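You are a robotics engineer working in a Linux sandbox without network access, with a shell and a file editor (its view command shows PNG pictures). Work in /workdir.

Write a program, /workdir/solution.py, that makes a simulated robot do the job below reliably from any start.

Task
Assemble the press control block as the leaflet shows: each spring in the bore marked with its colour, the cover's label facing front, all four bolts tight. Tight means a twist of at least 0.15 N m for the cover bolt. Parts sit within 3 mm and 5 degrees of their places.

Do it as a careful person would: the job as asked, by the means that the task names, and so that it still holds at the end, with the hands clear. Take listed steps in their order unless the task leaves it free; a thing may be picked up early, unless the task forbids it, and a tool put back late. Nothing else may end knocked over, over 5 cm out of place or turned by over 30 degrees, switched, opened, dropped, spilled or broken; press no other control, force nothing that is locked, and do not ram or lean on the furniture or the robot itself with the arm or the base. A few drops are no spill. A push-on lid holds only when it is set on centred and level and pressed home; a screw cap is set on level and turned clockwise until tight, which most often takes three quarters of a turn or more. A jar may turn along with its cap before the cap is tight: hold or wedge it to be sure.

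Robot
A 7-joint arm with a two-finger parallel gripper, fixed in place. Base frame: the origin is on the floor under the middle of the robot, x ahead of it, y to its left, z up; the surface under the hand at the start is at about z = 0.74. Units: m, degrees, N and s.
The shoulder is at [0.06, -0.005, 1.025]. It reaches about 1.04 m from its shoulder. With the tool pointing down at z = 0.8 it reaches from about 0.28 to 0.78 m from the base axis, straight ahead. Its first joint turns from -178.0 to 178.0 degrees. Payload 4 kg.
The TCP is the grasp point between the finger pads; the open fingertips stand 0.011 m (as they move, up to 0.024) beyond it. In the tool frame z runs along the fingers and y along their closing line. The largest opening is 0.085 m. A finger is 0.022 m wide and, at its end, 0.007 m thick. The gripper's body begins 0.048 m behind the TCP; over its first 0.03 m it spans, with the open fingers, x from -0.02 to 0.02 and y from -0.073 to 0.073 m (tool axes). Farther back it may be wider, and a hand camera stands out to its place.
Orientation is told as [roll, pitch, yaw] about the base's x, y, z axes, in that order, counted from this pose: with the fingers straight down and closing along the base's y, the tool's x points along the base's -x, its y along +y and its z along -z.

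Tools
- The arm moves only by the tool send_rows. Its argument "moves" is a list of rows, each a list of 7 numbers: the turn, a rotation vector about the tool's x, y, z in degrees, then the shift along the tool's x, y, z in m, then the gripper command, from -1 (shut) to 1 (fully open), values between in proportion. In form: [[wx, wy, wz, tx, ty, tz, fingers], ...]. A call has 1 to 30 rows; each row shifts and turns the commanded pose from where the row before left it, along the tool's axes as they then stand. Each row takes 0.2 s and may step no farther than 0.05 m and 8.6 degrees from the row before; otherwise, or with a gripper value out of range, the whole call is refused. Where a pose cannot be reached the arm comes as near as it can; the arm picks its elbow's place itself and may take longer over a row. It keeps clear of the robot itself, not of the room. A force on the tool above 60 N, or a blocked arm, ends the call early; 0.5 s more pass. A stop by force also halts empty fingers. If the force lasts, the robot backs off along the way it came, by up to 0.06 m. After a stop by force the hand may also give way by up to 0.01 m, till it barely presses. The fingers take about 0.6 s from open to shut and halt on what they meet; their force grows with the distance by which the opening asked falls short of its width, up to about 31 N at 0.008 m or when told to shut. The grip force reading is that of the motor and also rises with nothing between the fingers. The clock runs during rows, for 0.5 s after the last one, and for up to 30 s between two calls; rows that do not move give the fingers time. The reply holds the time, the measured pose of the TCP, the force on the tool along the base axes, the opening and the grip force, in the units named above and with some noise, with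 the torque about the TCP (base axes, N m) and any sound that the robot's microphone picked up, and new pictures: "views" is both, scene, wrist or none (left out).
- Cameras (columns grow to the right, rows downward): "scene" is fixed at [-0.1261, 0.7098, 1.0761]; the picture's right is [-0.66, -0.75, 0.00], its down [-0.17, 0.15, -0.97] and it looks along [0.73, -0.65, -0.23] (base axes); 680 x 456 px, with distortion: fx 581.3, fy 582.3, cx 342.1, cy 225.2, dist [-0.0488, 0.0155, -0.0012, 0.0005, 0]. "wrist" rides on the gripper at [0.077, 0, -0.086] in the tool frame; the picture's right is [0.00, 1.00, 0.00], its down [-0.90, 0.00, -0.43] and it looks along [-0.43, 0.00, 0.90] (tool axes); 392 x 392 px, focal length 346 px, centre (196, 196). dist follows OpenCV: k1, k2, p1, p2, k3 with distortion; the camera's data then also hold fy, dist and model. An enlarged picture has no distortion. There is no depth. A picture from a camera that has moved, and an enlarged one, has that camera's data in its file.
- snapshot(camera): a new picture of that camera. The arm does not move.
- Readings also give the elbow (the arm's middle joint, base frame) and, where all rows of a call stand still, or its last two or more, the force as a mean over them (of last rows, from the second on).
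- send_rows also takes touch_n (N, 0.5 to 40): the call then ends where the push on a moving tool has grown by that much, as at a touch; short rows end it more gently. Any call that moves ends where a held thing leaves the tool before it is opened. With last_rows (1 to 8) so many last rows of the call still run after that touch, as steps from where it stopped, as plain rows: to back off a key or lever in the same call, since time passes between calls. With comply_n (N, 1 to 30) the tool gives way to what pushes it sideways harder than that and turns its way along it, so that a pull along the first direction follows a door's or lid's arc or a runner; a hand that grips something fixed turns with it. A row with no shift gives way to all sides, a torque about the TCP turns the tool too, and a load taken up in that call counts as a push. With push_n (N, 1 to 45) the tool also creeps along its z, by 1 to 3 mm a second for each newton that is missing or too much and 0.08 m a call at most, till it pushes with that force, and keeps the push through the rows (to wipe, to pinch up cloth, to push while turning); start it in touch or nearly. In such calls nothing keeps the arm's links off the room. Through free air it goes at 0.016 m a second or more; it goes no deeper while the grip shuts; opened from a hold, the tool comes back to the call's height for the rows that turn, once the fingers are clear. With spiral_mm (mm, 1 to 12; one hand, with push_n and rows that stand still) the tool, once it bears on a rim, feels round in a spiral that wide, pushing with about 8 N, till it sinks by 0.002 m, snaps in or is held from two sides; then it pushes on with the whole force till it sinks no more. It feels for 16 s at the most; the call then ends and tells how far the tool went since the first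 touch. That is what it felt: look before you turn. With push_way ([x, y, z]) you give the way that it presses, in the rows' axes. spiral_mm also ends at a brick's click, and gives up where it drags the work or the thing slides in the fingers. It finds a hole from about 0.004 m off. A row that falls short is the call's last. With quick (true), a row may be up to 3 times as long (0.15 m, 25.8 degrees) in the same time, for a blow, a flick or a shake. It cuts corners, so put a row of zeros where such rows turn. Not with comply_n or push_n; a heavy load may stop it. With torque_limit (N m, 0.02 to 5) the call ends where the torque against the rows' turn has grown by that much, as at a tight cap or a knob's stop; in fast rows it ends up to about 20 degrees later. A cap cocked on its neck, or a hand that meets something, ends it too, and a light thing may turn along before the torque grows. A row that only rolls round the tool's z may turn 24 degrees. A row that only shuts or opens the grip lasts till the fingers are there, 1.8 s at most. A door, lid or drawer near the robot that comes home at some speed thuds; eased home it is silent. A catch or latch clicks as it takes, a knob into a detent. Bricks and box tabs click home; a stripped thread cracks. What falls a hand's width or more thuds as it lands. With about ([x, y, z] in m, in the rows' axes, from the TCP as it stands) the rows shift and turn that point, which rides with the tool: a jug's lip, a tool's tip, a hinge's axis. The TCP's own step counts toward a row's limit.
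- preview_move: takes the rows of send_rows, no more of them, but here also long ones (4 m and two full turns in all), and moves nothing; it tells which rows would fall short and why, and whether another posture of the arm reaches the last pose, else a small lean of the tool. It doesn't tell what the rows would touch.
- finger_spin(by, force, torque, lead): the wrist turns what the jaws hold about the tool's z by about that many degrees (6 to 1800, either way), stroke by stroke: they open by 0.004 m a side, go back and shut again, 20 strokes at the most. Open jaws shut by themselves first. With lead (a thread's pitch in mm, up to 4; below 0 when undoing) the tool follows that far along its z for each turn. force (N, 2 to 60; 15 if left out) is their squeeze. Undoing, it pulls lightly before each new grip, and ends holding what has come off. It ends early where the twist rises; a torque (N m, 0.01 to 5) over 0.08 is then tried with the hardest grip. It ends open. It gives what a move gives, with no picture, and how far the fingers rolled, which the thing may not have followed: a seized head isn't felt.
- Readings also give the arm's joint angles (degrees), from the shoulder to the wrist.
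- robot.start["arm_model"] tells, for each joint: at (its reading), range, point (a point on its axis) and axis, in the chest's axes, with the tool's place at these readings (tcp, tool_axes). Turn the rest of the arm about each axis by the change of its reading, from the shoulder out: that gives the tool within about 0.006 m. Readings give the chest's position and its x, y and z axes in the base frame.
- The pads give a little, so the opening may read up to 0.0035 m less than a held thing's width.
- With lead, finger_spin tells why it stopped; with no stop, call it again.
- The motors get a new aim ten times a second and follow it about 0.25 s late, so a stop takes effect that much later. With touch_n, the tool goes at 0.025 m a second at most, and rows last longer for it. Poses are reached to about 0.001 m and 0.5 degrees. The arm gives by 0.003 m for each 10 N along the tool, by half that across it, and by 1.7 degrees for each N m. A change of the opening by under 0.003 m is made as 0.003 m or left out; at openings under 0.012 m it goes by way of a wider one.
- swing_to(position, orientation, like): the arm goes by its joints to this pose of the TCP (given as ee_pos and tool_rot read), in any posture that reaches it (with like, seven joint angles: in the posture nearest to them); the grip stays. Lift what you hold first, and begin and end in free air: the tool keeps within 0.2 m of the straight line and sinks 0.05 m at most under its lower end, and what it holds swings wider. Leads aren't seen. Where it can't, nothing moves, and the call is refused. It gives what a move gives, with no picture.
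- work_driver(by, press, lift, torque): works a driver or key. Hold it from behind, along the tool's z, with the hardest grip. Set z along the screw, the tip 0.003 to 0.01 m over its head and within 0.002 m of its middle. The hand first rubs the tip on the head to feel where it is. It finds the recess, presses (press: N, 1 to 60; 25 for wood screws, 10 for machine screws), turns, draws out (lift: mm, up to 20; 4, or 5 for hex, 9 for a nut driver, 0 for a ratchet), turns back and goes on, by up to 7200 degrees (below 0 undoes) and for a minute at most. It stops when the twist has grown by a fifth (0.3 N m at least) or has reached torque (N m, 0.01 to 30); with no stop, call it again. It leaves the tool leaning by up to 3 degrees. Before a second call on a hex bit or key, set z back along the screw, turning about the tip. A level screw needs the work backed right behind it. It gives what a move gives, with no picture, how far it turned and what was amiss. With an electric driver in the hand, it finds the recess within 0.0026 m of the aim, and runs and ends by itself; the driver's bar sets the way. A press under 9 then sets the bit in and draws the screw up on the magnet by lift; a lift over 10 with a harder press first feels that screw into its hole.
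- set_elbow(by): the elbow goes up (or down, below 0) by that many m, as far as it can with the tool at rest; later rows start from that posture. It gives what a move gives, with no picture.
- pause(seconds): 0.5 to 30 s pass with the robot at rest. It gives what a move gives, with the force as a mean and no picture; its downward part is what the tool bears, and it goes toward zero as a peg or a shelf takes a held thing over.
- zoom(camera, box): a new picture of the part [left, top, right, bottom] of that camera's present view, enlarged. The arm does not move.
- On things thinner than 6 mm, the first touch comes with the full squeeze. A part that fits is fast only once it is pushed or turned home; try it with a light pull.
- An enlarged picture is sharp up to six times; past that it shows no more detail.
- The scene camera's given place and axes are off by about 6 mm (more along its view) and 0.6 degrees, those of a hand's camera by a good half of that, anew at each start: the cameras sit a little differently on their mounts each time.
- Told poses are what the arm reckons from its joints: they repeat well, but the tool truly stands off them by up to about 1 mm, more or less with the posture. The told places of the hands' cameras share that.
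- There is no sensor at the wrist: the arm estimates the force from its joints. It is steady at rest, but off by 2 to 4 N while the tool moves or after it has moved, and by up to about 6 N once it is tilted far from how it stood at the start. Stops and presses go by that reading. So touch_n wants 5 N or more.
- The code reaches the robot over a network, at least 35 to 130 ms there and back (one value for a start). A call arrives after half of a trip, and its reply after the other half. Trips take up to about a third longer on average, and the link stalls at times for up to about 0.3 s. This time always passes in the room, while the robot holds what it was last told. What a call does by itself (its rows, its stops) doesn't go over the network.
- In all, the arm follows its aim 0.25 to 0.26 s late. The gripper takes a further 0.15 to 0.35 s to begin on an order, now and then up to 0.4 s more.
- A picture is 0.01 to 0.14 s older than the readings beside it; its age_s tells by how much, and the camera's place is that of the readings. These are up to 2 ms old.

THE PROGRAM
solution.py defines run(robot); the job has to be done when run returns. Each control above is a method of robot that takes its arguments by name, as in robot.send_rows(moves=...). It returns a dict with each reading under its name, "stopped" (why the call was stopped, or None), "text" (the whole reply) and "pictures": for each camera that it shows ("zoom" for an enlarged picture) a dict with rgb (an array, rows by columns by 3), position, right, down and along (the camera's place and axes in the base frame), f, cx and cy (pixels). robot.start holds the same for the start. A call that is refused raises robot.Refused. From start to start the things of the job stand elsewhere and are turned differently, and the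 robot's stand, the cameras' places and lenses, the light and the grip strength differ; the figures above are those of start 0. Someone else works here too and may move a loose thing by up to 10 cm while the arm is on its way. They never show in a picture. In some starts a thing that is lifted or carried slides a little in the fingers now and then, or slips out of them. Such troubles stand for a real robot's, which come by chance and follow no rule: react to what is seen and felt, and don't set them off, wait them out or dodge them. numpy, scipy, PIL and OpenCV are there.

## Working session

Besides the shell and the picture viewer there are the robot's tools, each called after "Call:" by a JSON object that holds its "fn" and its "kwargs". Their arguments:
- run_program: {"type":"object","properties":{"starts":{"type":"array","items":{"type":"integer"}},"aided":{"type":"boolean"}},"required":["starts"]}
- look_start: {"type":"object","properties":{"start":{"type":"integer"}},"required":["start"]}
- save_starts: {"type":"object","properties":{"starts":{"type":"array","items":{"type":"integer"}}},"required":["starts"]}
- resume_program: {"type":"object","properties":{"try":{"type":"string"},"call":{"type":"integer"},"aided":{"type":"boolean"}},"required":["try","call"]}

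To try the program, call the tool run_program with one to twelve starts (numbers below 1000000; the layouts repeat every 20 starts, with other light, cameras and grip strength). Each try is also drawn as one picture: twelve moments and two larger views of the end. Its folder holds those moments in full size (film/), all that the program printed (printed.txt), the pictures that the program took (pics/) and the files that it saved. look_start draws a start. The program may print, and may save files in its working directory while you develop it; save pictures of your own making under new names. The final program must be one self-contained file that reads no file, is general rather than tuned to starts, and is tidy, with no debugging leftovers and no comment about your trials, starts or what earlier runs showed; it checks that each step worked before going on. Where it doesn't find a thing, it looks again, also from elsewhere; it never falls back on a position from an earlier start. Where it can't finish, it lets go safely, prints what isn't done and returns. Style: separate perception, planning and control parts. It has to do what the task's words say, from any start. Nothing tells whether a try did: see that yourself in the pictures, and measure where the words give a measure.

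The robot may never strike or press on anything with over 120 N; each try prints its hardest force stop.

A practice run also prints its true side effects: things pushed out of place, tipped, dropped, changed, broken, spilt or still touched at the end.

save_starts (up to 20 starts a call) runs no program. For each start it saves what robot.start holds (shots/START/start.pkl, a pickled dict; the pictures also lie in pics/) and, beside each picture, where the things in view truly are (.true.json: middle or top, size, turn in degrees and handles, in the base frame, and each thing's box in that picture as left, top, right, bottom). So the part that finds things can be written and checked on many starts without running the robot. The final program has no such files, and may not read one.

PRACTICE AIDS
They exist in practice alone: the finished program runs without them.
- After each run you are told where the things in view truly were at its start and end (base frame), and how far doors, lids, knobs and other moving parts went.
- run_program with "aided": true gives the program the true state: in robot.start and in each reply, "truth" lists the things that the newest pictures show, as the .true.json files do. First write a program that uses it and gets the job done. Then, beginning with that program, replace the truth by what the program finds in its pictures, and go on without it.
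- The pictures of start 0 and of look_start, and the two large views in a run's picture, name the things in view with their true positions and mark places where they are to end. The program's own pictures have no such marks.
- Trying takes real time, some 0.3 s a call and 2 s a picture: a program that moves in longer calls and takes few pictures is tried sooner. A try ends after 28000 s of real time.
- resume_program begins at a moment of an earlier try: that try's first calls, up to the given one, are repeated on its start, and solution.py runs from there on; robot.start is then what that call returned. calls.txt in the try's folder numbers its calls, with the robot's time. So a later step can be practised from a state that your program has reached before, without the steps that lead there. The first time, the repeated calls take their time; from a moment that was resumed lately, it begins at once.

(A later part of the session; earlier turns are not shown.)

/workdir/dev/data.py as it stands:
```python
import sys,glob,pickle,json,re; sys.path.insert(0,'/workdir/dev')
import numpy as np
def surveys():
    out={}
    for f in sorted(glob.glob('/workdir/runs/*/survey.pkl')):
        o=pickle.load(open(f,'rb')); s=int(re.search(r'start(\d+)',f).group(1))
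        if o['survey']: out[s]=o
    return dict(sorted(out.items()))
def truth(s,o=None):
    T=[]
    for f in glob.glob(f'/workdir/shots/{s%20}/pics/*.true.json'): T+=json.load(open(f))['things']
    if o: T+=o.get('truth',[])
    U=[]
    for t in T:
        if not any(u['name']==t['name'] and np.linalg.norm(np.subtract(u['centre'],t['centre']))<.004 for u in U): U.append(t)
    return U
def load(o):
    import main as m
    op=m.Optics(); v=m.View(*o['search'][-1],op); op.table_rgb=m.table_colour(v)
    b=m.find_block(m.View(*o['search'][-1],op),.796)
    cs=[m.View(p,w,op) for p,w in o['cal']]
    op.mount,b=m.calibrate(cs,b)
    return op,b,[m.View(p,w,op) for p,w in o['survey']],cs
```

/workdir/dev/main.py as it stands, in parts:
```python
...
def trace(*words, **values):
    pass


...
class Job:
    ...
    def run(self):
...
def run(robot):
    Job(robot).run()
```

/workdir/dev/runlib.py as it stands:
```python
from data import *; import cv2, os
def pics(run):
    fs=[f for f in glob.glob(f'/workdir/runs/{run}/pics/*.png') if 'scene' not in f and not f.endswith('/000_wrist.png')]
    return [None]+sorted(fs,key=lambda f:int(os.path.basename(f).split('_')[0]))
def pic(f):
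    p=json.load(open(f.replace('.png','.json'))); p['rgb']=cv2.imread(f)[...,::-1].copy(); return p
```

Call:
{"fn": "run_program", "kwargs": {"starts": [80,81,83,84,86,87,88,91,93,99], "aided": true}}

```text
start 80: the program ran to its end; ended at 570 s after 455 calls; force stops 0; side effects: none; picture: runs/039_start80/film.png
truly, at the start (base frame, m): valve cage middle [0.666, 0.271, 0.767], turned -66.0 degrees; hollow poppet middle [0.434, 0.325, 0.767], turned -10.0 degrees; green poppet spring middle [0.605, 0.335, 0.766], turned -90.0 degrees; valve cage middle [0.682, 0.334, 0.767], turned 115.0 degrees; hollow poppet middle [0.68, 0.412, 0.767], turned -100.0 degrees; red poppet spring middle [0.605, 0.427, 0.766], turned -90.0 degrees; valve cage middle [0.359, 0.377, 0.767], turned 57.0 degrees; hollow poppet middle [0.453, 0.199, 0.767], turned -92.0 degrees; blue poppet spring middle [0.605, 0.381, 0.766], turned -90.0 degrees; dowel pin middle [0.717, 0.024, 0.755], turned -172.0 degrees; dowel pin middle [0.711, -0.098, 0.755], turned -154.0 degrees; brass orifice middle [0.513, 0.109, 0.752], turned 154.0 degrees; blue control cover middle [0.492, -0.079, 0.756], turned 47.0 degrees; cover bolt middle [0.625, -0.16, 0.771], turned -90.0 degrees; cover bolt middle [0.625, -0.202, 0.771], turned -90.0 degrees; cover bolt middle [0.625, -0.244, 0.771], turned -90.0 degrees
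truly, at the end (base frame, m): valve cage middle [0.58, 0.206, 0.779], turned 1.0 degrees; hollow poppet middle [0.58, 0.151, 0.787], turned 32.0 degrees; green poppet spring middle [0.58, 0.206, 0.803], turned -30.0 degrees; valve cage middle [0.58, 0.094, 0.779], turned 176.0 degrees; hollow poppet middle [0.58, 0.095, 0.787], turned -42.0 degrees; red poppet spring middle [0.579, 0.151, 0.803], turned -53.0 degrees; valve cage middle [0.58, 0.151, 0.779], turned 93.0 degrees; hollow poppet middle [0.58, 0.206, 0.787], turned -24.0 degrees; blue poppet spring middle [0.581, 0.095, 0.803], turned -41.0 degrees; dowel pin middle [0.564, 0.122, 0.795], turned -81.0 degrees; dowel pin middle [0.596, 0.178, 0.795], turned -55.0 degrees; brass orifice middle [0.596, 0.122, 0.796], turned -116.0 degrees; blue control cover middle [0.569, 0.012, 0.768], turned 6.0 degrees; cover bolt middle [0.625, -0.16, 0.771], turned -90.0 degrees; cover bolt middle [0.625, -0.202, 0.771], turned -90.0 degrees; cover bolt middle [0.625, -0.244, 0.771], turned -90.0 degrees
cover: let go on purpose
cover: the cover lies where the fingers have no room
cover: the cover lies where the fingers have no room
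cover: the cover lies where the fingers have no room
cover: the cover lies where the fingers have no room
Not done: cover, bolt 1, bolt 2, bolt 3, bolt 4
sim 570 real 580 pics 111

start 81: the program ran to its end; ended at 744 s after 554 calls; force stops 0; side effects: none; picture: runs/039_start81/film.png
truly, at the start (base frame, m): valve cage middle [0.397, 0.27, 0.767], turned 119.0 degrees; hollow poppet middle [0.44, 0.363, 0.767], turned 18.0 degrees; valve cage middle [0.469, 0.131, 0.767], turned 98.0 degrees; hollow poppet middle [0.493, 0.377, 0.767], turned -101.0 degrees; red poppet spring middle [0.605, 0.327, 0.766], turned -90.0 degrees; valve cage middle [0.537, 0.235, 0.767], turned -142.0 degrees; hollow poppet middle [0.84, 0.381, 0.767], turned -127.0 degrees; blue poppet spring middle [0.605, 0.281, 0.766], turned -90.0 degrees; dowel pin middle [0.458, -0.204, 0.755], turned 56.0 degrees; dowel pin middle [0.585, -0.078, 0.755], turned -1.0 degrees; brass orifice middle [0.558, -0.424, 0.752], turned 96.0 degrees; blue control cover middle [0.553, -0.216, 0.756], turned -82.0 degrees; cover bolt middle [0.625, -0.26, 0.771], turned -90.0 degrees; cover bolt middle [0.625, -0.302, 0.771], turned -90.0 degrees; cover bolt middle [0.625, -0.344, 0.771], turned -90.0 degrees; cover bolt middle [0.625, -0.386, 0.771], turned -90.0 degrees
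truly, at the end (base frame, m): valve cage middle [0.58, -0.006, 0.779], turned -13.0 degrees; hollow poppet middle [0.58, 0.05, 0.787], turned 82.0 degrees; green poppet spring middle [0.58, 0.107, 0.803], turned 44.0 degrees; valve cage middle [0.58, 0.05, 0.779], turned 160.0 degrees; hollow poppet middle [0.58, 0.107, 0.787], turned 115.0 degrees; red poppet spring middle [0.579, 0.05, 0.803], turned -36.0 degrees; valve cage middle [0.58, 0.107, 0.779], turned -73.0 degrees; hollow poppet middle [0.58, -0.005, 0.787], turned -70.0 degrees; blue poppet spring middle [0.58, -0.006, 0.803], turned 156.0 degrees; dowel pin middle [0.596, 0.078, 0.795], turned 158.0 degrees; dowel pin middle [0.564, 0.022, 0.795], turned 0.0 degrees; brass orifice middle [0.596, 0.022, 0.796], turned 108.0 degrees; blue control cover middle [0.726, 0.095, 0.756], turned -97.0 degrees; cover bolt middle [0.625, -0.26, 0.771], turned -90.0 degrees; cover bolt middle [0.625, -0.302, 0.771], turned -90.0 degrees; cover bolt middle [0.625, -0.344, 0.771], turned -90.0 degrees
poppet in the green bore: it slipped out of the fingers
poppet in the green bore: it slipped out of the fingers
cover: let go on purpose
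cover: the cover is not to be seen
cover: the cover is not to be seen
cover: the cover is not to be seen
cover: the cover is not to be seen
Not done: cover, bolt 1, bolt 2, bolt 3, bolt 4
sim 744 real 740 pics 148

start 83: the program ran to its end; ended at 927 s after 700 calls; force stops 0; side effects: none; picture: runs/039_start83/film.png
truly, at the start (base frame, m): valve cage middle [0.402, 0.187, 0.767], turned -72.0 degrees; hollow poppet middle [0.733, 0.233, 0.767], turned -101.0 degrees; green poppet spring middle [0.605, 0.235, 0.766], turned -90.0 degrees; valve cage middle [0.769, 0.317, 0.767], turned 27.0 degrees; hollow poppet middle [0.786, 0.233, 0.767], turned -49.0 degrees; red poppet spring middle [0.605, 0.327, 0.766], turned -90.0 degrees; valve cage middle [0.686, 0.146, 0.767], turned 9.0 degrees; hollow poppet middle [0.494, 0.233, 0.767], turned 70.0 degrees; blue poppet spring middle [0.605, 0.281, 0.766], turned -90.0 degrees; dowel pin middle [0.504, 0.041, 0.755], turned 61.0 degrees; dowel pin middle [0.653, -0.074, 0.755], turned -93.0 degrees; brass orifice middle [0.679, -0.065, 0.752], turned 62.0 degrees; blue control cover middle [0.438, -0.072, 0.756], turned -81.0 degrees; cover bolt middle [0.625, -0.26, 0.771], turned -90.0 degrees; cover bolt middle [0.625, -0.302, 0.771], turned -90.0 degrees; cover bolt middle [0.625, -0.344, 0.771], turned -90.0 degrees
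truly, at the end (base frame, m): valve cage middle [0.58, 0.05, 0.779], turned -19.0 degrees; hollow poppet middle [0.58, 0.05, 0.787], turned -29.0 degrees; green poppet spring middle [0.581, 0.107, 0.803], turned -9.0 degrees; valve cage middle [0.58, -0.006, 0.779], turned 94.0 degrees; hollow poppet middle [0.58, -0.006, 0.787], turned 22.0 degrees; red poppet spring middle [0.58, 0.05, 0.803], turned -35.0 degrees; valve cage middle [0.58, 0.106, 0.779], turned 86.0 degrees; hollow poppet middle [0.581, 0.106, 0.787], turned 131.0 degrees; blue poppet spring middle [0.581, -0.006, 0.803], turned 157.0 degrees; dowel pin middle [0.564, 0.022, 0.795], turned 142.0 degrees; dowel pin middle [0.596, 0.078, 0.795], turned 4.0 degrees; brass orifice middle [0.596, 0.022, 0.796], turned 139.0 degrees; blue control cover middle [0.434, -0.044, 0.756], turned -92.0 degrees; cover bolt middle [0.625, -0.26, 0.771], turned -90.0 degrees; cover bolt middle [0.625, -0.302, 0.771], turned -90.0 degrees; cover bolt middle [0.625, -0.344, 0.771], turned -90.0 degrees
cover: let go on purpose
cover: it does not go on
cover: it does not go on
cover: it does not go on
cover: it does not go on
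Not done: cover, bolt 1, bolt 2, bolt 3, bolt 4
sim 928 real 930 pics 123

start 84: the program ran to its end; ended at 649 s after 467 calls; force stops 0; side effects: none; picture: runs/039_start84/film.png
truly, at the start (base frame, m): valve cage middle [0.576, 0.399, 0.767], turned 100.0 degrees; hollow poppet middle [0.718, 0.225, 0.767], turned 0.0 degrees; green poppet spring middle [0.655, 0.285, 0.766], turned -90.0 degrees; valve cage middle [0.763, 0.167, 0.767], turned -109.0 degrees; hollow poppet middle [0.434, 0.207, 0.767], turned 50.0 degrees; red poppet spring middle [0.655, 0.377, 0.766], turned -90.0 degrees; valve cage middle [0.805, 0.391, 0.767], turned -85.0 degrees; hollow poppet middle [0.746, 0.113, 0.767], turned -20.0 degrees; blue poppet spring middle [0.655, 0.331, 0.766], turned -90.0 degrees; dowel pin middle [0.485, -0.132, 0.755], turned 161.0 degrees; dowel pin middle [0.77, -0.204, 0.755], turned -71.0 degrees; brass orifice middle [0.708, 0.12, 0.752], turned 136.0 degrees; blue control cover middle [0.602, -0.117, 0.756], turned -103.0 degrees; cover bolt middle [0.675, -0.21, 0.771], turned -90.0 degrees; cover bolt middle [0.675, -0.252, 0.771], turned -90.0 degrees; cover bolt middle [0.675, -0.294, 0.771], turned -90.0 degrees
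truly, at the end (base frame, m): blue control cover middle [0.63, 0.1, 0.812], turned -90.0 degrees; cover bolt middle [0.612, 0.182, 0.814], turned 17.0 degrees; cover bolt middle [0.612, 0.018, 0.814], turned 64.0 degrees; cover bolt middle [0.648, 0.182, 0.814], turned 65.0 degrees; cover bolt middle [0.648, 0.018, 0.814], turned -150.0 degrees; steel press block middle [0.63, 0.1, 0.768], turned -90.0 degrees; red hex key middle [0.585, -0.31, 0.785], turned -90.0 degrees
cover: let go on purpose
The block is assembled.
sim 649 real 636 pics 88

start 86: the program ran to its end; ended at 907 s after 732 calls; force stops 0; side effects: none; picture: runs/039_start86/film.png
truly, at the start (base frame, m): valve cage middle [0.407, 0.229, 0.767], turned 117.0 degrees; hollow poppet middle [0.499, 0.453, 0.767], turned 177.0 degrees; green poppet spring middle [0.67, 0.181, 0.759], turned -107.0 degrees; valve cage middle [0.38, 0.425, 0.767], turned -97.0 degrees; hollow poppet middle [0.558, 0.258, 0.767], turned 51.0 degrees; red poppet spring middle [0.605, 0.327, 0.766], turned -90.0 degrees; valve cage middle [0.683, 0.286, 0.767], turned -138.0 degrees; hollow poppet middle [0.654, 0.517, 0.767], turned 85.0 degrees; blue poppet spring middle [0.605, 0.281, 0.766], turned -90.0 degrees; dowel pin middle [0.721, -0.32, 0.755], turned -54.0 degrees; dowel pin middle [0.67, 0.149, 0.755], turned 125.0 degrees; brass orifice middle [0.682, -0.037, 0.752], turned 113.0 degrees; blue control cover middle [0.516, -0.163, 0.756], turned 95.0 degrees; cover bolt middle [0.625, -0.26, 0.771], turned -90.0 degrees; cover bolt middle [0.625, -0.302, 0.771], turned -90.0 degrees; cover bolt middle [0.625, -0.344, 0.771], turned -90.0 degrees
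truly, at the end (base frame, m): valve cage middle [0.579, 0.05, 0.779], turned 168.0 degrees; hollow poppet middle [0.58, 0.106, 0.787], turned -139.0 degrees; green poppet spring middle [0.581, 0.106, 0.803], turned -101.0 degrees; valve cage middle [0.58, 0.106, 0.779], turned -58.0 degrees; hollow poppet middle [0.58, 0.051, 0.787], turned 108.0 degrees; red poppet spring middle [0.58, 0.05, 0.803], turned -35.0 degrees; valve cage middle [0.58, -0.006, 0.779], turned 100.0 degrees; hollow poppet middle [0.579, -0.005, 0.787], turned -48.0 degrees; blue poppet spring middle [0.58, -0.006, 0.803], turned 152.0 degrees; dowel pin middle [0.564, 0.022, 0.795], turned -114.0 degrees; dowel pin middle [0.596, 0.078, 0.795], turned -162.0 degrees; brass orifice middle [0.596, 0.023, 0.796], turned -153.0 degrees; blue control cover middle [0.425, 0.391, 0.756], turned -133.0 degrees; cover bolt middle [0.625, -0.26, 0.771], turned -90.0 degrees; cover bolt middle [0.625, -0.302, 0.771], turned -90.0 degrees; cover bolt middle [0.625, -0.344, 0.771], turned -90.0 degrees
cover: let go on purpose
cover: it does not go on
cover: it does not go on
cover: it does not go on
cover: it does not go on
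Not done: cover, bolt 1, bolt 2, bolt 3, bolt 4
sim 907 real 905 pics 124

start 87: the program ran to its end; ended at 790 s after 578 calls; force stops 0; side effects: none; picture: runs/039_start87/film.png
truly, at the start (base frame, m): valve cage middle [0.451, 0.154, 0.767], turned 176.0 degrees; hollow poppet middle [0.445, 0.226, 0.767], turned -38.0 degrees; green poppet spring middle [0.605, 0.285, 0.766], turned -90.0 degrees; valve cage middle [0.685, 0.273, 0.767], turned 15.0 degrees; hollow poppet middle [0.692, 0.215, 0.767], turned 8.0 degrees; red poppet spring middle [0.605, 0.377, 0.766], turned -90.0 degrees; valve cage middle [0.447, 0.298, 0.767], turned 36.0 degrees; hollow poppet middle [0.674, 0.115, 0.767], turned -88.0 degrees; blue poppet spring middle [0.605, 0.331, 0.766], turned -90.0 degrees; dowel pin middle [0.476, -0.084, 0.755], turned 34.0 degrees; dowel pin middle [0.452, -0.015, 0.755], turned 103.0 degrees; brass orifice middle [0.651, -0.083, 0.752], turned -115.0 degrees; blue control cover middle [0.561, -0.128, 0.756], turned -93.0 degrees; cover bolt middle [0.625, -0.21, 0.771], turned -90.0 degrees; cover bolt middle [0.625, -0.252, 0.771], turned -90.0 degrees; cover bolt middle [0.625, -0.294, 0.771], turned -90.0 degrees
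truly, at the end (base frame, m): valve cage middle [0.58, 0.156, 0.779], turned -118.0 degrees; hollow poppet middle [0.58, 0.1, 0.787], turned 26.0 degrees; green poppet spring middle [0.58, 0.157, 0.803], turned -28.0 degrees; valve cage middle [0.58, 0.044, 0.779], turned 58.0 degrees; hollow poppet middle [0.58, 0.156, 0.787], turned 68.0 degrees; red poppet spring middle [0.58, 0.1, 0.803], turned -41.0 degrees; valve cage middle [0.58, 0.1, 0.779], turned 88.0 degrees; hollow poppet middle [0.58, 0.044, 0.787], turned -21.0 degrees; blue poppet spring middle [0.58, 0.044, 0.803], turned -36.0 degrees; dowel pin middle [0.476, -0.084, 0.755], turned 34.0 degrees; dowel pin middle [0.452, -0.015, 0.755], turned 103.0 degrees; brass orifice middle [0.649, -0.083, 0.752], turned -111.0 degrees; blue control cover middle [0.561, -0.128, 0.756], turned -93.0 degrees; cover bolt middle [0.625, -0.21, 0.771], turned -90.0 degrees; cover bolt middle [0.625, -0.252, 0.771], turned -90.0 degrees; cover bolt middle [0.625, -0.294, 0.771], turned -90.0 degrees
orifice: its hole is not to be seen
orifice: its hole is not to be seen
orifice: its hole is not to be seen
orifice: its hole is not to be seen
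orifice: its hole is not to be seen
Not done: orifice, dowel 1, dowel 2, cover, bolt 1, bolt 2, bolt 3, bolt 4
sim 790 real 780 pics 147

start 88: the program ran to its end; ended at 1059 s after 786 calls; force stops 0; side effects: none; picture: runs/039_start88/film.png
truly, at the start (base frame, m): valve cage middle [0.387, 0.285, 0.767], turned 139.0 degrees; hollow poppet middle [0.464, 0.42, 0.767], turned -42.0 degrees; green poppet spring middle [0.605, 0.335, 0.766], turned -90.0 degrees; valve cage middle [0.743, 0.383, 0.767], turned 144.0 degrees; hollow poppet middle [0.743, 0.452, 0.767], turned 40.0 degrees; red poppet spring middle [0.605, 0.427, 0.766], turned -90.0 degrees; valve cage middle [0.481, 0.24, 0.767], turned 133.0 degrees; hollow poppet middle [0.378, 0.419, 0.767], turned -22.0 degrees; blue poppet spring middle [0.605, 0.381, 0.766], turned -90.0 degrees; dowel pin middle [0.6, 0.009, 0.755], turned -46.0 degrees; dowel pin middle [0.474, -0.027, 0.755], turned 169.0 degrees; brass orifice middle [0.488, -0.082, 0.752], turned -172.0 degrees; blue control cover middle [0.558, -0.113, 0.756], turned -83.0 degrees; cover bolt middle [0.625, -0.16, 0.771], turned -90.0 degrees; cover bolt middle [0.625, -0.202, 0.771], turned -90.0 degrees; cover bolt middle [0.625, -0.244, 0.771], turned -90.0 degrees
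truly, at the end (base frame, m): valve cage middle [0.58, 0.15, 0.779], turned -96.0 degrees; hollow poppet middle [0.581, 0.206, 0.787], turned 13.0 degrees; green poppet spring middle [0.581, 0.206, 0.803], turned -34.0 degrees; valve cage middle [0.58, 0.094, 0.779], turned -158.0 degrees; hollow poppet middle [0.58, 0.094, 0.787], turned 102.0 degrees; red poppet spring middle [0.581, 0.15, 0.803], turned -49.0 degrees; valve cage middle [0.58, 0.206, 0.779], turned -162.0 degrees; hollow poppet middle [0.581, 0.15, 0.787], turned 20.0 degrees; blue poppet spring middle [0.581, 0.094, 0.803], turned -37.0 degrees; dowel pin middle [0.564, 0.122, 0.795], turned 100.0 degrees; brass orifice middle [0.596, 0.122, 0.796], turned -71.0 degrees; blue control cover middle [0.693, 0.038, 0.756], turned -98.0 degrees; cover bolt middle [0.625, -0.16, 0.771], turned -90.0 degrees; cover bolt middle [0.625, -0.202, 0.771], turned -90.0 degrees; cover bolt middle [0.625, -0.244, 0.771], turned -90.0 degrees; cover bolt middle [0.625, -0.286, 0.771], turned -90.0 degrees
cage in the green bore: the cage is not where it was
cage in the red bore: it slipped out of the fingers
cover: let go on purpose
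cover: it does not go on
cover: it does not go on
cover: it does not go on
cover: it does not go on
Not done: cover, bolt 1, bolt 2, bolt 3, bolt 4
sim 1059 real 994 pics 160

start 91: the program ran to its end; ended at 606 s after 440 calls; force stops 0; side effects: none; picture: runs/039_start91/film.png
truly, at the start (base frame, m): valve cage middle [0.701, 0.081, 0.767], turned 44.0 degrees; hollow poppet middle [0.65, 0.55, 0.767], turned 5.0 degrees; green poppet spring middle [0.605, 0.285, 0.766], turned -90.0 degrees; valve cage middle [0.503, 0.128, 0.767], turned -90.0 degrees; hollow poppet middle [0.38, 0.088, 0.767], turned 11.0 degrees; red poppet spring middle [0.605, 0.377, 0.766], turned -90.0 degrees; valve cage middle [0.336, 0.206, 0.767], turned -111.0 degrees; hollow poppet middle [0.45, 0.407, 0.767], turned 91.0 degrees; blue poppet spring middle [0.605, 0.331, 0.766], turned -90.0 degrees; dowel pin middle [0.661, -0.165, 0.755], turned 74.0 degrees; dowel pin middle [0.692, -0.074, 0.755], turned 67.0 degrees; brass orifice middle [0.71, 0.031, 0.752], turned -174.0 degrees; blue control cover middle [0.534, -0.131, 0.756], turned -109.0 degrees; cover bolt middle [0.625, -0.21, 0.771], turned -90.0 degrees; cover bolt middle [0.625, -0.252, 0.771], turned -90.0 degrees; cover bolt middle [0.625, -0.294, 0.771], turned -90.0 degrees
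truly, at the end (base frame, m): blue control cover middle [0.58, 0.1, 0.812], turned -90.0 degrees; cover bolt middle [0.598, 0.018, 0.814], turned -165.0 degrees; cover bolt middle [0.562, 0.182, 0.814], turned 65.0 degrees; cover bolt middle [0.562, 0.018, 0.814], turned -108.0 degrees; cover bolt middle [0.598, 0.182, 0.814], turned 69.0 degrees; steel press block middle [0.58, 0.1, 0.768], turned -90.0 degrees; press control leaflet middle [0.882, 0.188, 0.873], turned -93.0 degrees; red hex key middle [0.535, -0.31, 0.785], turned -90.0 degrees
cover: let go on purpose
The block is assembled.
sim 606 real 604 pics 89

start 93: the program ran to its end; ended at 616 s after 458 calls; force stops 0; side effects: none; picture: runs/039_start93/film.png
truly, at the start (base frame, m): valve cage middle [0.509, 0.221, 0.767], turned 16.0 degrees; hollow poppet middle [0.656, 0.165, 0.767], turned 132.0 degrees; green poppet spring middle [0.605, 0.135, 0.766], turned -90.0 degrees; valve cage middle [0.666, -0.035, 0.767], turned 150.0 degrees; hollow poppet middle [0.666, 0.114, 0.767], turned -109.0 degrees; red poppet spring middle [0.605, 0.227, 0.766], turned -90.0 degrees; valve cage middle [0.678, 0.47, 0.767], turned -164.0 degrees; hollow poppet middle [0.352, 0.196, 0.767], turned 145.0 degrees; blue poppet spring middle [0.605, 0.181, 0.766], turned -90.0 degrees; dowel pin middle [0.503, -0.069, 0.755], turned 13.0 degrees; dowel pin middle [0.688, -0.096, 0.755], turned 177.0 degrees; brass orifice middle [0.667, -0.317, 0.752], turned 99.0 degrees; blue control cover middle [0.443, -0.31, 0.756], turned -153.0 degrees; cover bolt middle [0.625, -0.36, 0.771], turned -90.0 degrees; cover bolt middle [0.625, -0.402, 0.771], turned -90.0 degrees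; cover bolt middle [0.625, -0.444, 0.771], turned -90.0 degrees
truly, at the end (base frame, m): valve cage middle [0.58, -0.049, 0.779], turned -100.0 degrees; hollow poppet middle [0.58, -0.105, 0.787], turned 18.0 degrees; green poppet spring middle [0.58, 0.006, 0.803], turned -16.0 degrees; valve cage middle [0.58, 0.006, 0.779], turned 66.0 degrees; hollow poppet middle [0.58, -0.049, 0.787], turned 160.0 degrees; red poppet spring middle [0.58, -0.049, 0.803], turned 175.0 degrees; valve cage middle [0.58, -0.105, 0.779], turned -108.0 degrees; hollow poppet middle [0.58, 0.006, 0.787], turned -154.0 degrees; blue poppet spring middle [0.581, -0.105, 0.803], turned 164.0 degrees; dowel pin middle [0.596, -0.022, 0.795], turned -76.0 degrees; dowel pin middle [0.564, -0.078, 0.795], turned 55.0 degrees; brass orifice middle [0.596, -0.078, 0.796], turned 19.0 degrees; blue control cover middle [0.679, -0.078, 0.756], turned -83.0 degrees; cover bolt middle [0.625, -0.36, 0.771], turned -90.0 degrees; cover bolt middle [0.625, -0.402, 0.771], turned -90.0 degrees; cover bolt middle [0.625, -0.444, 0.771], turned -90.0 degrees
cover: the fingers did not close on it
cover: let go on purpose
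cover: the fingers have no room at the cover
cover: the fingers have no room at the cover
cover: the fingers have no room at the cover
Not done: cover, bolt 1, bolt 2, bolt 3, bolt 4
sim 616 real 605 pics 116

start 99: the program ran to its end; ended at 1012 s after 781 calls; force stops 0; side effects: none; picture: runs/039_start99/film.png
truly, at the start (base frame, m): valve cage middle [0.271, 0.507, 0.767], turned -36.0 degrees; hollow poppet middle [0.159, 0.54, 0.767], turned 130.0 degrees; green poppet spring middle [0.398, 0.579, 0.759], turned 37.0 degrees; valve cage middle [0.181, 0.651, 0.767], turned 171.0 degrees; hollow poppet middle [0.253, 0.387, 0.767], turned -72.0 degrees; red poppet spring middle [0.267, 0.659, 0.766], turned -45.0 degrees; valve cage middle [0.155, 0.447, 0.767], turned -126.0 degrees; hollow poppet middle [0.315, 0.757, 0.767], turned 134.0 degrees; blue poppet spring middle [0.3, 0.626, 0.766], turned -45.0 degrees; dowel pin middle [0.728, 0.139, 0.755], turned -133.0 degrees; dowel pin middle [0.744, 0.311, 0.755], turned -14.0 degrees; brass orifice middle [0.566, 0.181, 0.752], turned 168.0 degrees; blue control cover middle [0.42, 0.259, 0.756], turned -16.0 degrees; cover bolt middle [0.697, 0.258, 0.771], turned -45.0 degrees; cover bolt middle [0.726, 0.228, 0.771], turned -45.0 degrees; cover bolt middle [0.756, 0.199, 0.771], turned -45.0 degrees
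truly, at the end (base frame, m): valve cage middle [0.445, 0.445, 0.779], turned 25.0 degrees; hollow poppet middle [0.445, 0.445, 0.787], turned -175.0 degrees; green poppet spring middle [0.406, 0.486, 0.803], turned 81.0 degrees; valve cage middle [0.406, 0.485, 0.779], turned -133.0 degrees; hollow poppet middle [0.406, 0.485, 0.787], turned -2.0 degrees; red poppet spring middle [0.445, 0.446, 0.803], turned 15.0 degrees; valve cage middle [0.485, 0.406, 0.779], turned 112.0 degrees; hollow poppet middle [0.485, 0.406, 0.787], turned 25.0 degrees; blue poppet spring middle [0.485, 0.406, 0.803], turned -149.0 degrees; dowel pin middle [0.454, 0.414, 0.795], turned -38.0 degrees; dowel pin middle [0.437, 0.476, 0.795], turned 87.0 degrees; brass orifice middle [0.477, 0.437, 0.796], turned -72.0 degrees; blue control cover middle [0.405, 0.303, 0.756], turned -32.0 degrees; cover bolt middle [0.697, 0.258, 0.771], turned -45.0 degrees; cover bolt middle [0.726, 0.228, 0.771], turned -45.0 degrees; cover bolt middle [0.756, 0.199, 0.771], turned -45.0 degrees
orifice: it slipped out of the fingers
cover: let go on purpose
cover: it does not go on
cover: it does not go on
cover: it does not go on
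cover: it does not go on
Not done: cover, bolt 1, bolt 2, bolt 3, bolt 4
sim 1012 real 960 pics 146
```

```bash
cd /workdir; for s in 80 81 83 86 88 93 99; do echo == $s; grep -v "standing\|lead\|ribs" runs/039_start$s/trace.txt | sed -n '/INJECT/,$p' | grep "INJECT\|body\|laying\|took\|label\|HAND\|cover on" | head -7 | cut -c1-150; done; echo == 87;  grep -v "lead\|ribs" runs/039_start87/trace.txt | sed -n '/STEP orifice/,$p' | cut -c1-190 | head -16; cd dev; python3 - <<'EOF'
from runlib import *
def after(run,word,k=0):
    L=open(f'/workdir/runs/{run}/trace.txt').read().split('\n')
    i=[j for j,l in enumerate(L) if 'INJECT' in l or 'STEP orifice' in l and run.endswith('87')][0]
    l=[l for l in L[i:] if word in l][0]
    return pics(run)[int(l.split()[1][1:])+k]
fs=[after('039_start80','block moved'),after('039_start81','block moved'),after('039_start83','label'),after('039_start86','label'),after('039_start93','label'),after('039_start99','label'),after('039_start87','HAND'),after('039_start87','HAND',1)]
ims=[cv2.resize(cv2.imread(f),(392,392)) for f in fs]
cv2.imwrite('t.png',np.vstack([np.hstack(ims[:4]),np.hstack(ims[4:8])]))
EOF
```

```text
== 80
423 p59 INJECT [0.571 0.032 0.877] beside 18
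454 p72 body cost=806.48 at=[567.19, 16.72, 762.06] angles=[95.7, -0.59, 52.75] 
491 p85 body cost=808.07 at=[567.39, 16.68, 762.13] angles=[95.73, -0.97, 52.34] 
529 p98 body cost=196.77 at=[567.8, 9.76, 772.75] angles=[95.54, 0.43, 90.88] 
563 p111 body cost=806.46 at=[567.97, 16.64, 762.49] angles=[95.68, -0.81, 52.49] 
== 81
593 p96 INJECT [0.611 0.047 0.875] beside -11
== 83
428 p59 INJECT [ 0.53  -0.026  0.876] beside 9
460 p72 body cost=82.87 at=[432.71, -45.08, 759.95] angles=[177.49, -0.0, -8.97] 
469 p73 label evidence=0.36 
483 p74 took width=55.9 short=0.0 
492 p75 HAND cover top=[612.57, 49.81, 863.66] heading=270.11 TRUE d=[0.8, -0.6, 0.3] tilt=180 yaw=90.0
496 p75 cover on short=27.52 force=[0.4, -1.2, -5.9] 
502 p75 cover on short=27.72 force=[0.4, -0.9, -4.9] 
== 86
433 p60 INJECT [ 0.582 -0.052  0.875] beside 2
463 p73 body cost=503.47 at=[570.34, -99.41, 766.92] angles=[106.63, -0.07, 29.99] 
463 p73 laying lean=0.07 roll=27.66 to=[421.71, 393.86, 768.89] 
479 p73 took width=64.0 short=0.0 
493 p74 label evidence=0.25 
503 p75 took width=55.9 short=0.0 
509 p76 HAND cover top=[613.17, 49.4, 863.57] heading=89.95 TRUE d=[-0.4, 1.2, 1.4] tilt=179 yaw=90.0
== 88
571 p96 INJECT [0.614 0.112 0.875] beside -9
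604 p109 body cost=44.16 at=[693.38, 36.68, 760.96] angles=[172.26, -1.35, 6.75] 
612 p110 label evidence=0.3 
626 p111 took width=55.9 short=0.0 
634 p112 HAND cover top=[614.16, 149.23, 863.93] heading=89.98 TRUE d=[-0.2, 1.2, 1.1] tilt=180 yaw=90.0
637 p112 cover on short=27.19 force=[0.4, -0.4, -4.7] 
643 p112 cover on short=27.29 force=[1.1, -1.2, -4.8] 
== 93
492 p74 INJECT [ 0.612 -0.046  0.875] beside -10
525 p87 body cost=79.08 at=[678.83, -77.83, 758.32] angles=[7.62, -0.01, -6.16] 
533 p88 label evidence=0.31 
565 p101 body cost=75.46 at=[679.0, -77.92, 758.21] angles=[7.64, -0.0, -5.99] 
573 p102 label evidence=0.31 
604 p115 body cost=80.39 at=[678.88, -77.84, 758.3] angles=[7.68, -0.01, -6.21] 
612 p116 label evidence=0.31 
== 99
535 p82 INJECT [0.463 0.393 0.875] beside -17
566 p95 body cost=125.17 at=[403.6, 301.33, 760.08] angles=[57.23, -0.7, 7.19] 
574 p96 label evidence=0.32 
586 p97 took width=56.1 short=0.0 
593 p98 HAND cover top=[467.79, 467.59, 864.04] heading=314.88 TRUE d=[1.3, 0.4, -0.0] tilt=180 yaw=135.0
599 p98 cover on short=27.67 force=[0.1, -0.4, -4.4] 
605 p98 cover on short=27.87 force=[0.0, 0.6, -5.7] 
== 87
310 p48 STEP orifice
315 p49 locate orifice share=1.0 moved=[0.8, -1.01, 0.0] painted=1.0 
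315 p49 plan orifice lean=10.0 roll=10.0 top=[651.42, -82.75, 763.91] 
324 p49 took width=12.1 short=0.0 
329 p50 HAND orifice top=[595.87, 71.91, 854.83] heading=77.69 TRUE d=[-0.1, 0.9, 1.2] tilt=0 yaw=141.0
336 p51 block moved=[0.32, 0.27, 0.0] yaw=0.05 
341 p52 HAND orifice top=[596.32, 73.51, 856.12] heading=77.72 TRUE d=[-0.6, 0.2, 0.9] tilt=0 yaw=142.0
347 p53 block moved=[0.36, 0.19, 0.0] yaw=0.09 
352 p54 HAND orifice top=[595.82, 73.33, 855.45] heading=77.73 TRUE d=[-0.3, -0.2, 0.5] tilt=0 yaw=141.0
358 p55 block moved=[0.1, -0.11, 0.0] yaw=-0.17 
358 p55 PRINT orifice: its hole is not to be seen
366 p55 set down short=0.0 
375 p56 block moved=[0.17, 0.21, 0.0] yaw=0.01 
399 p68 body cost=104.32 at=[562.09, -128.09, 759.69] angles=[177.03, 0.07, 1.58] 
399 p68 stock 6 [('orifice', [0.651, -0.083])] 
414 p71 standing orifice level=739.91 share=0.94 foot=0.0 look=1.0 
```

View /workdir/dev/t.png

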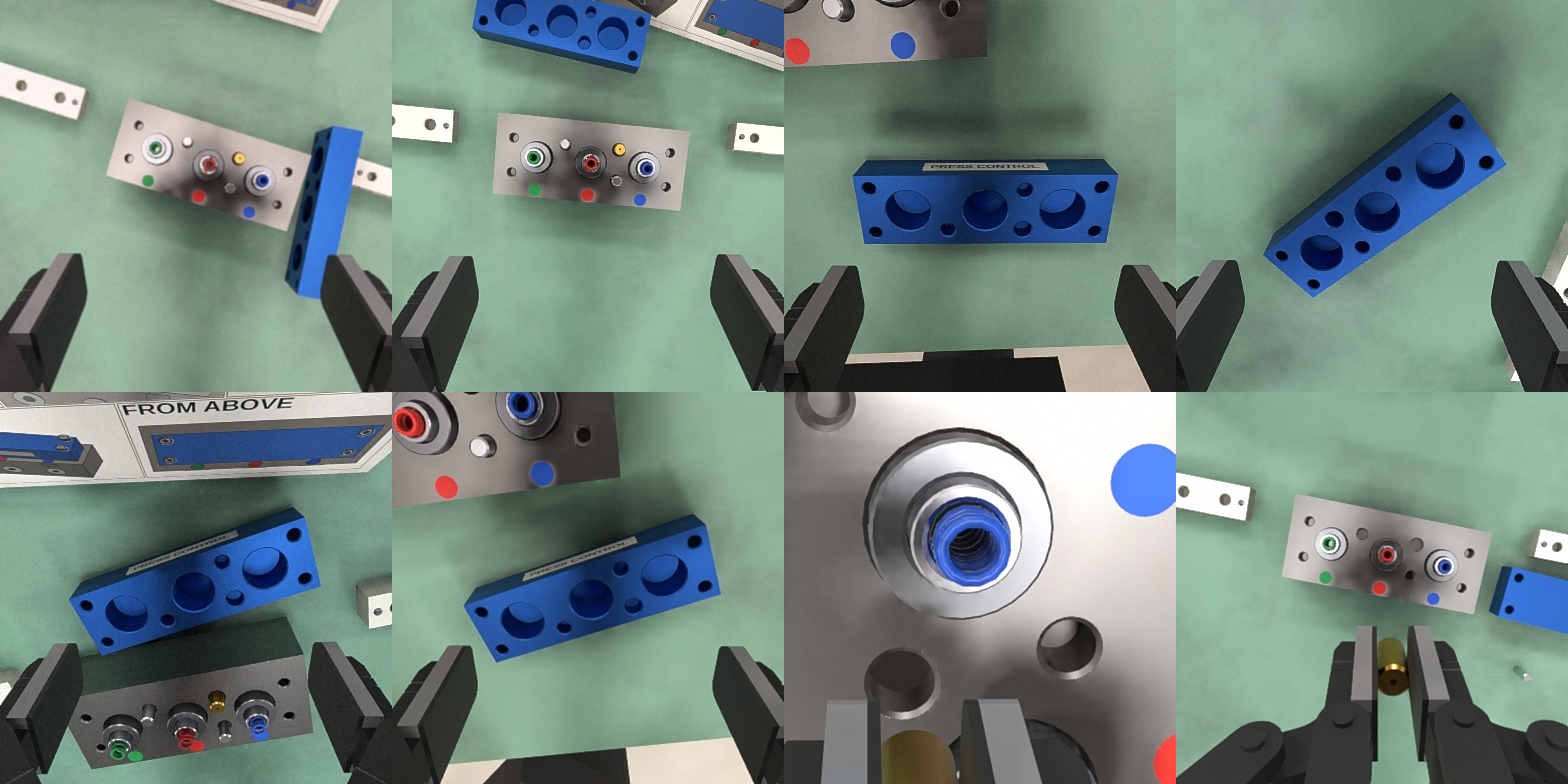

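```bash
cd /workdir; ls; ls dev src; wc -l src/*.py
```

```text
dev
joints.txt
pics
runs
shots
solution.py
src
start0
trace.txt
dev:
benches.pkl
build.py
check_close.py
check_cover.py
check_exam.py
check_plan.py
check_right.py
check_search.py
check_seat.py
check_survey.py
data.py
dbg1.py
dbg2.py
dbg3.py
dbg4.py
ed.py
embed.py
exam.py
fuse.py
geo1.py
h_cfg.py
h_collect.py
h_debug.py
h_drop.py
h_gauge.py
h_inject.py
h_key.py
h_key2.py
h_key3.py
h_lay.py
h_loose.py
h_spiral.py
h_state.py
h_stats.py
h_twist.py
lint.py
main.py
mk_benches.py
prof.py
r0.txt
r1.txt
r2.txt
rect.npy
resurvey.py
rings.py
runlib.py
sheet.py
sheet0.png
sheet1.png
sheet2.png
sheet3.png
sheetw.png
src_key
src_v1
src_v2
src_v3
survey_x.py
t.png
t2.png
t_rings.png
tiles.py
xlib.py

src:
a_model.py
b_view.py
c_block.py
d_survey.py
e_close.py
e_stray.py
f_reach.py
g_plan.py
h_arm.py
i_job.py
   348 src/a_model.py
   244 src/b_view.py
    96 src/c_block.py
   312 src/d_survey.py
   117 src/e_close.py
   160 src/e_stray.py
    87 src/f_reach.py
   446 src/g_plan.py
   164 src/h_arm.py
   485 src/i_job.py
  2459 total
```

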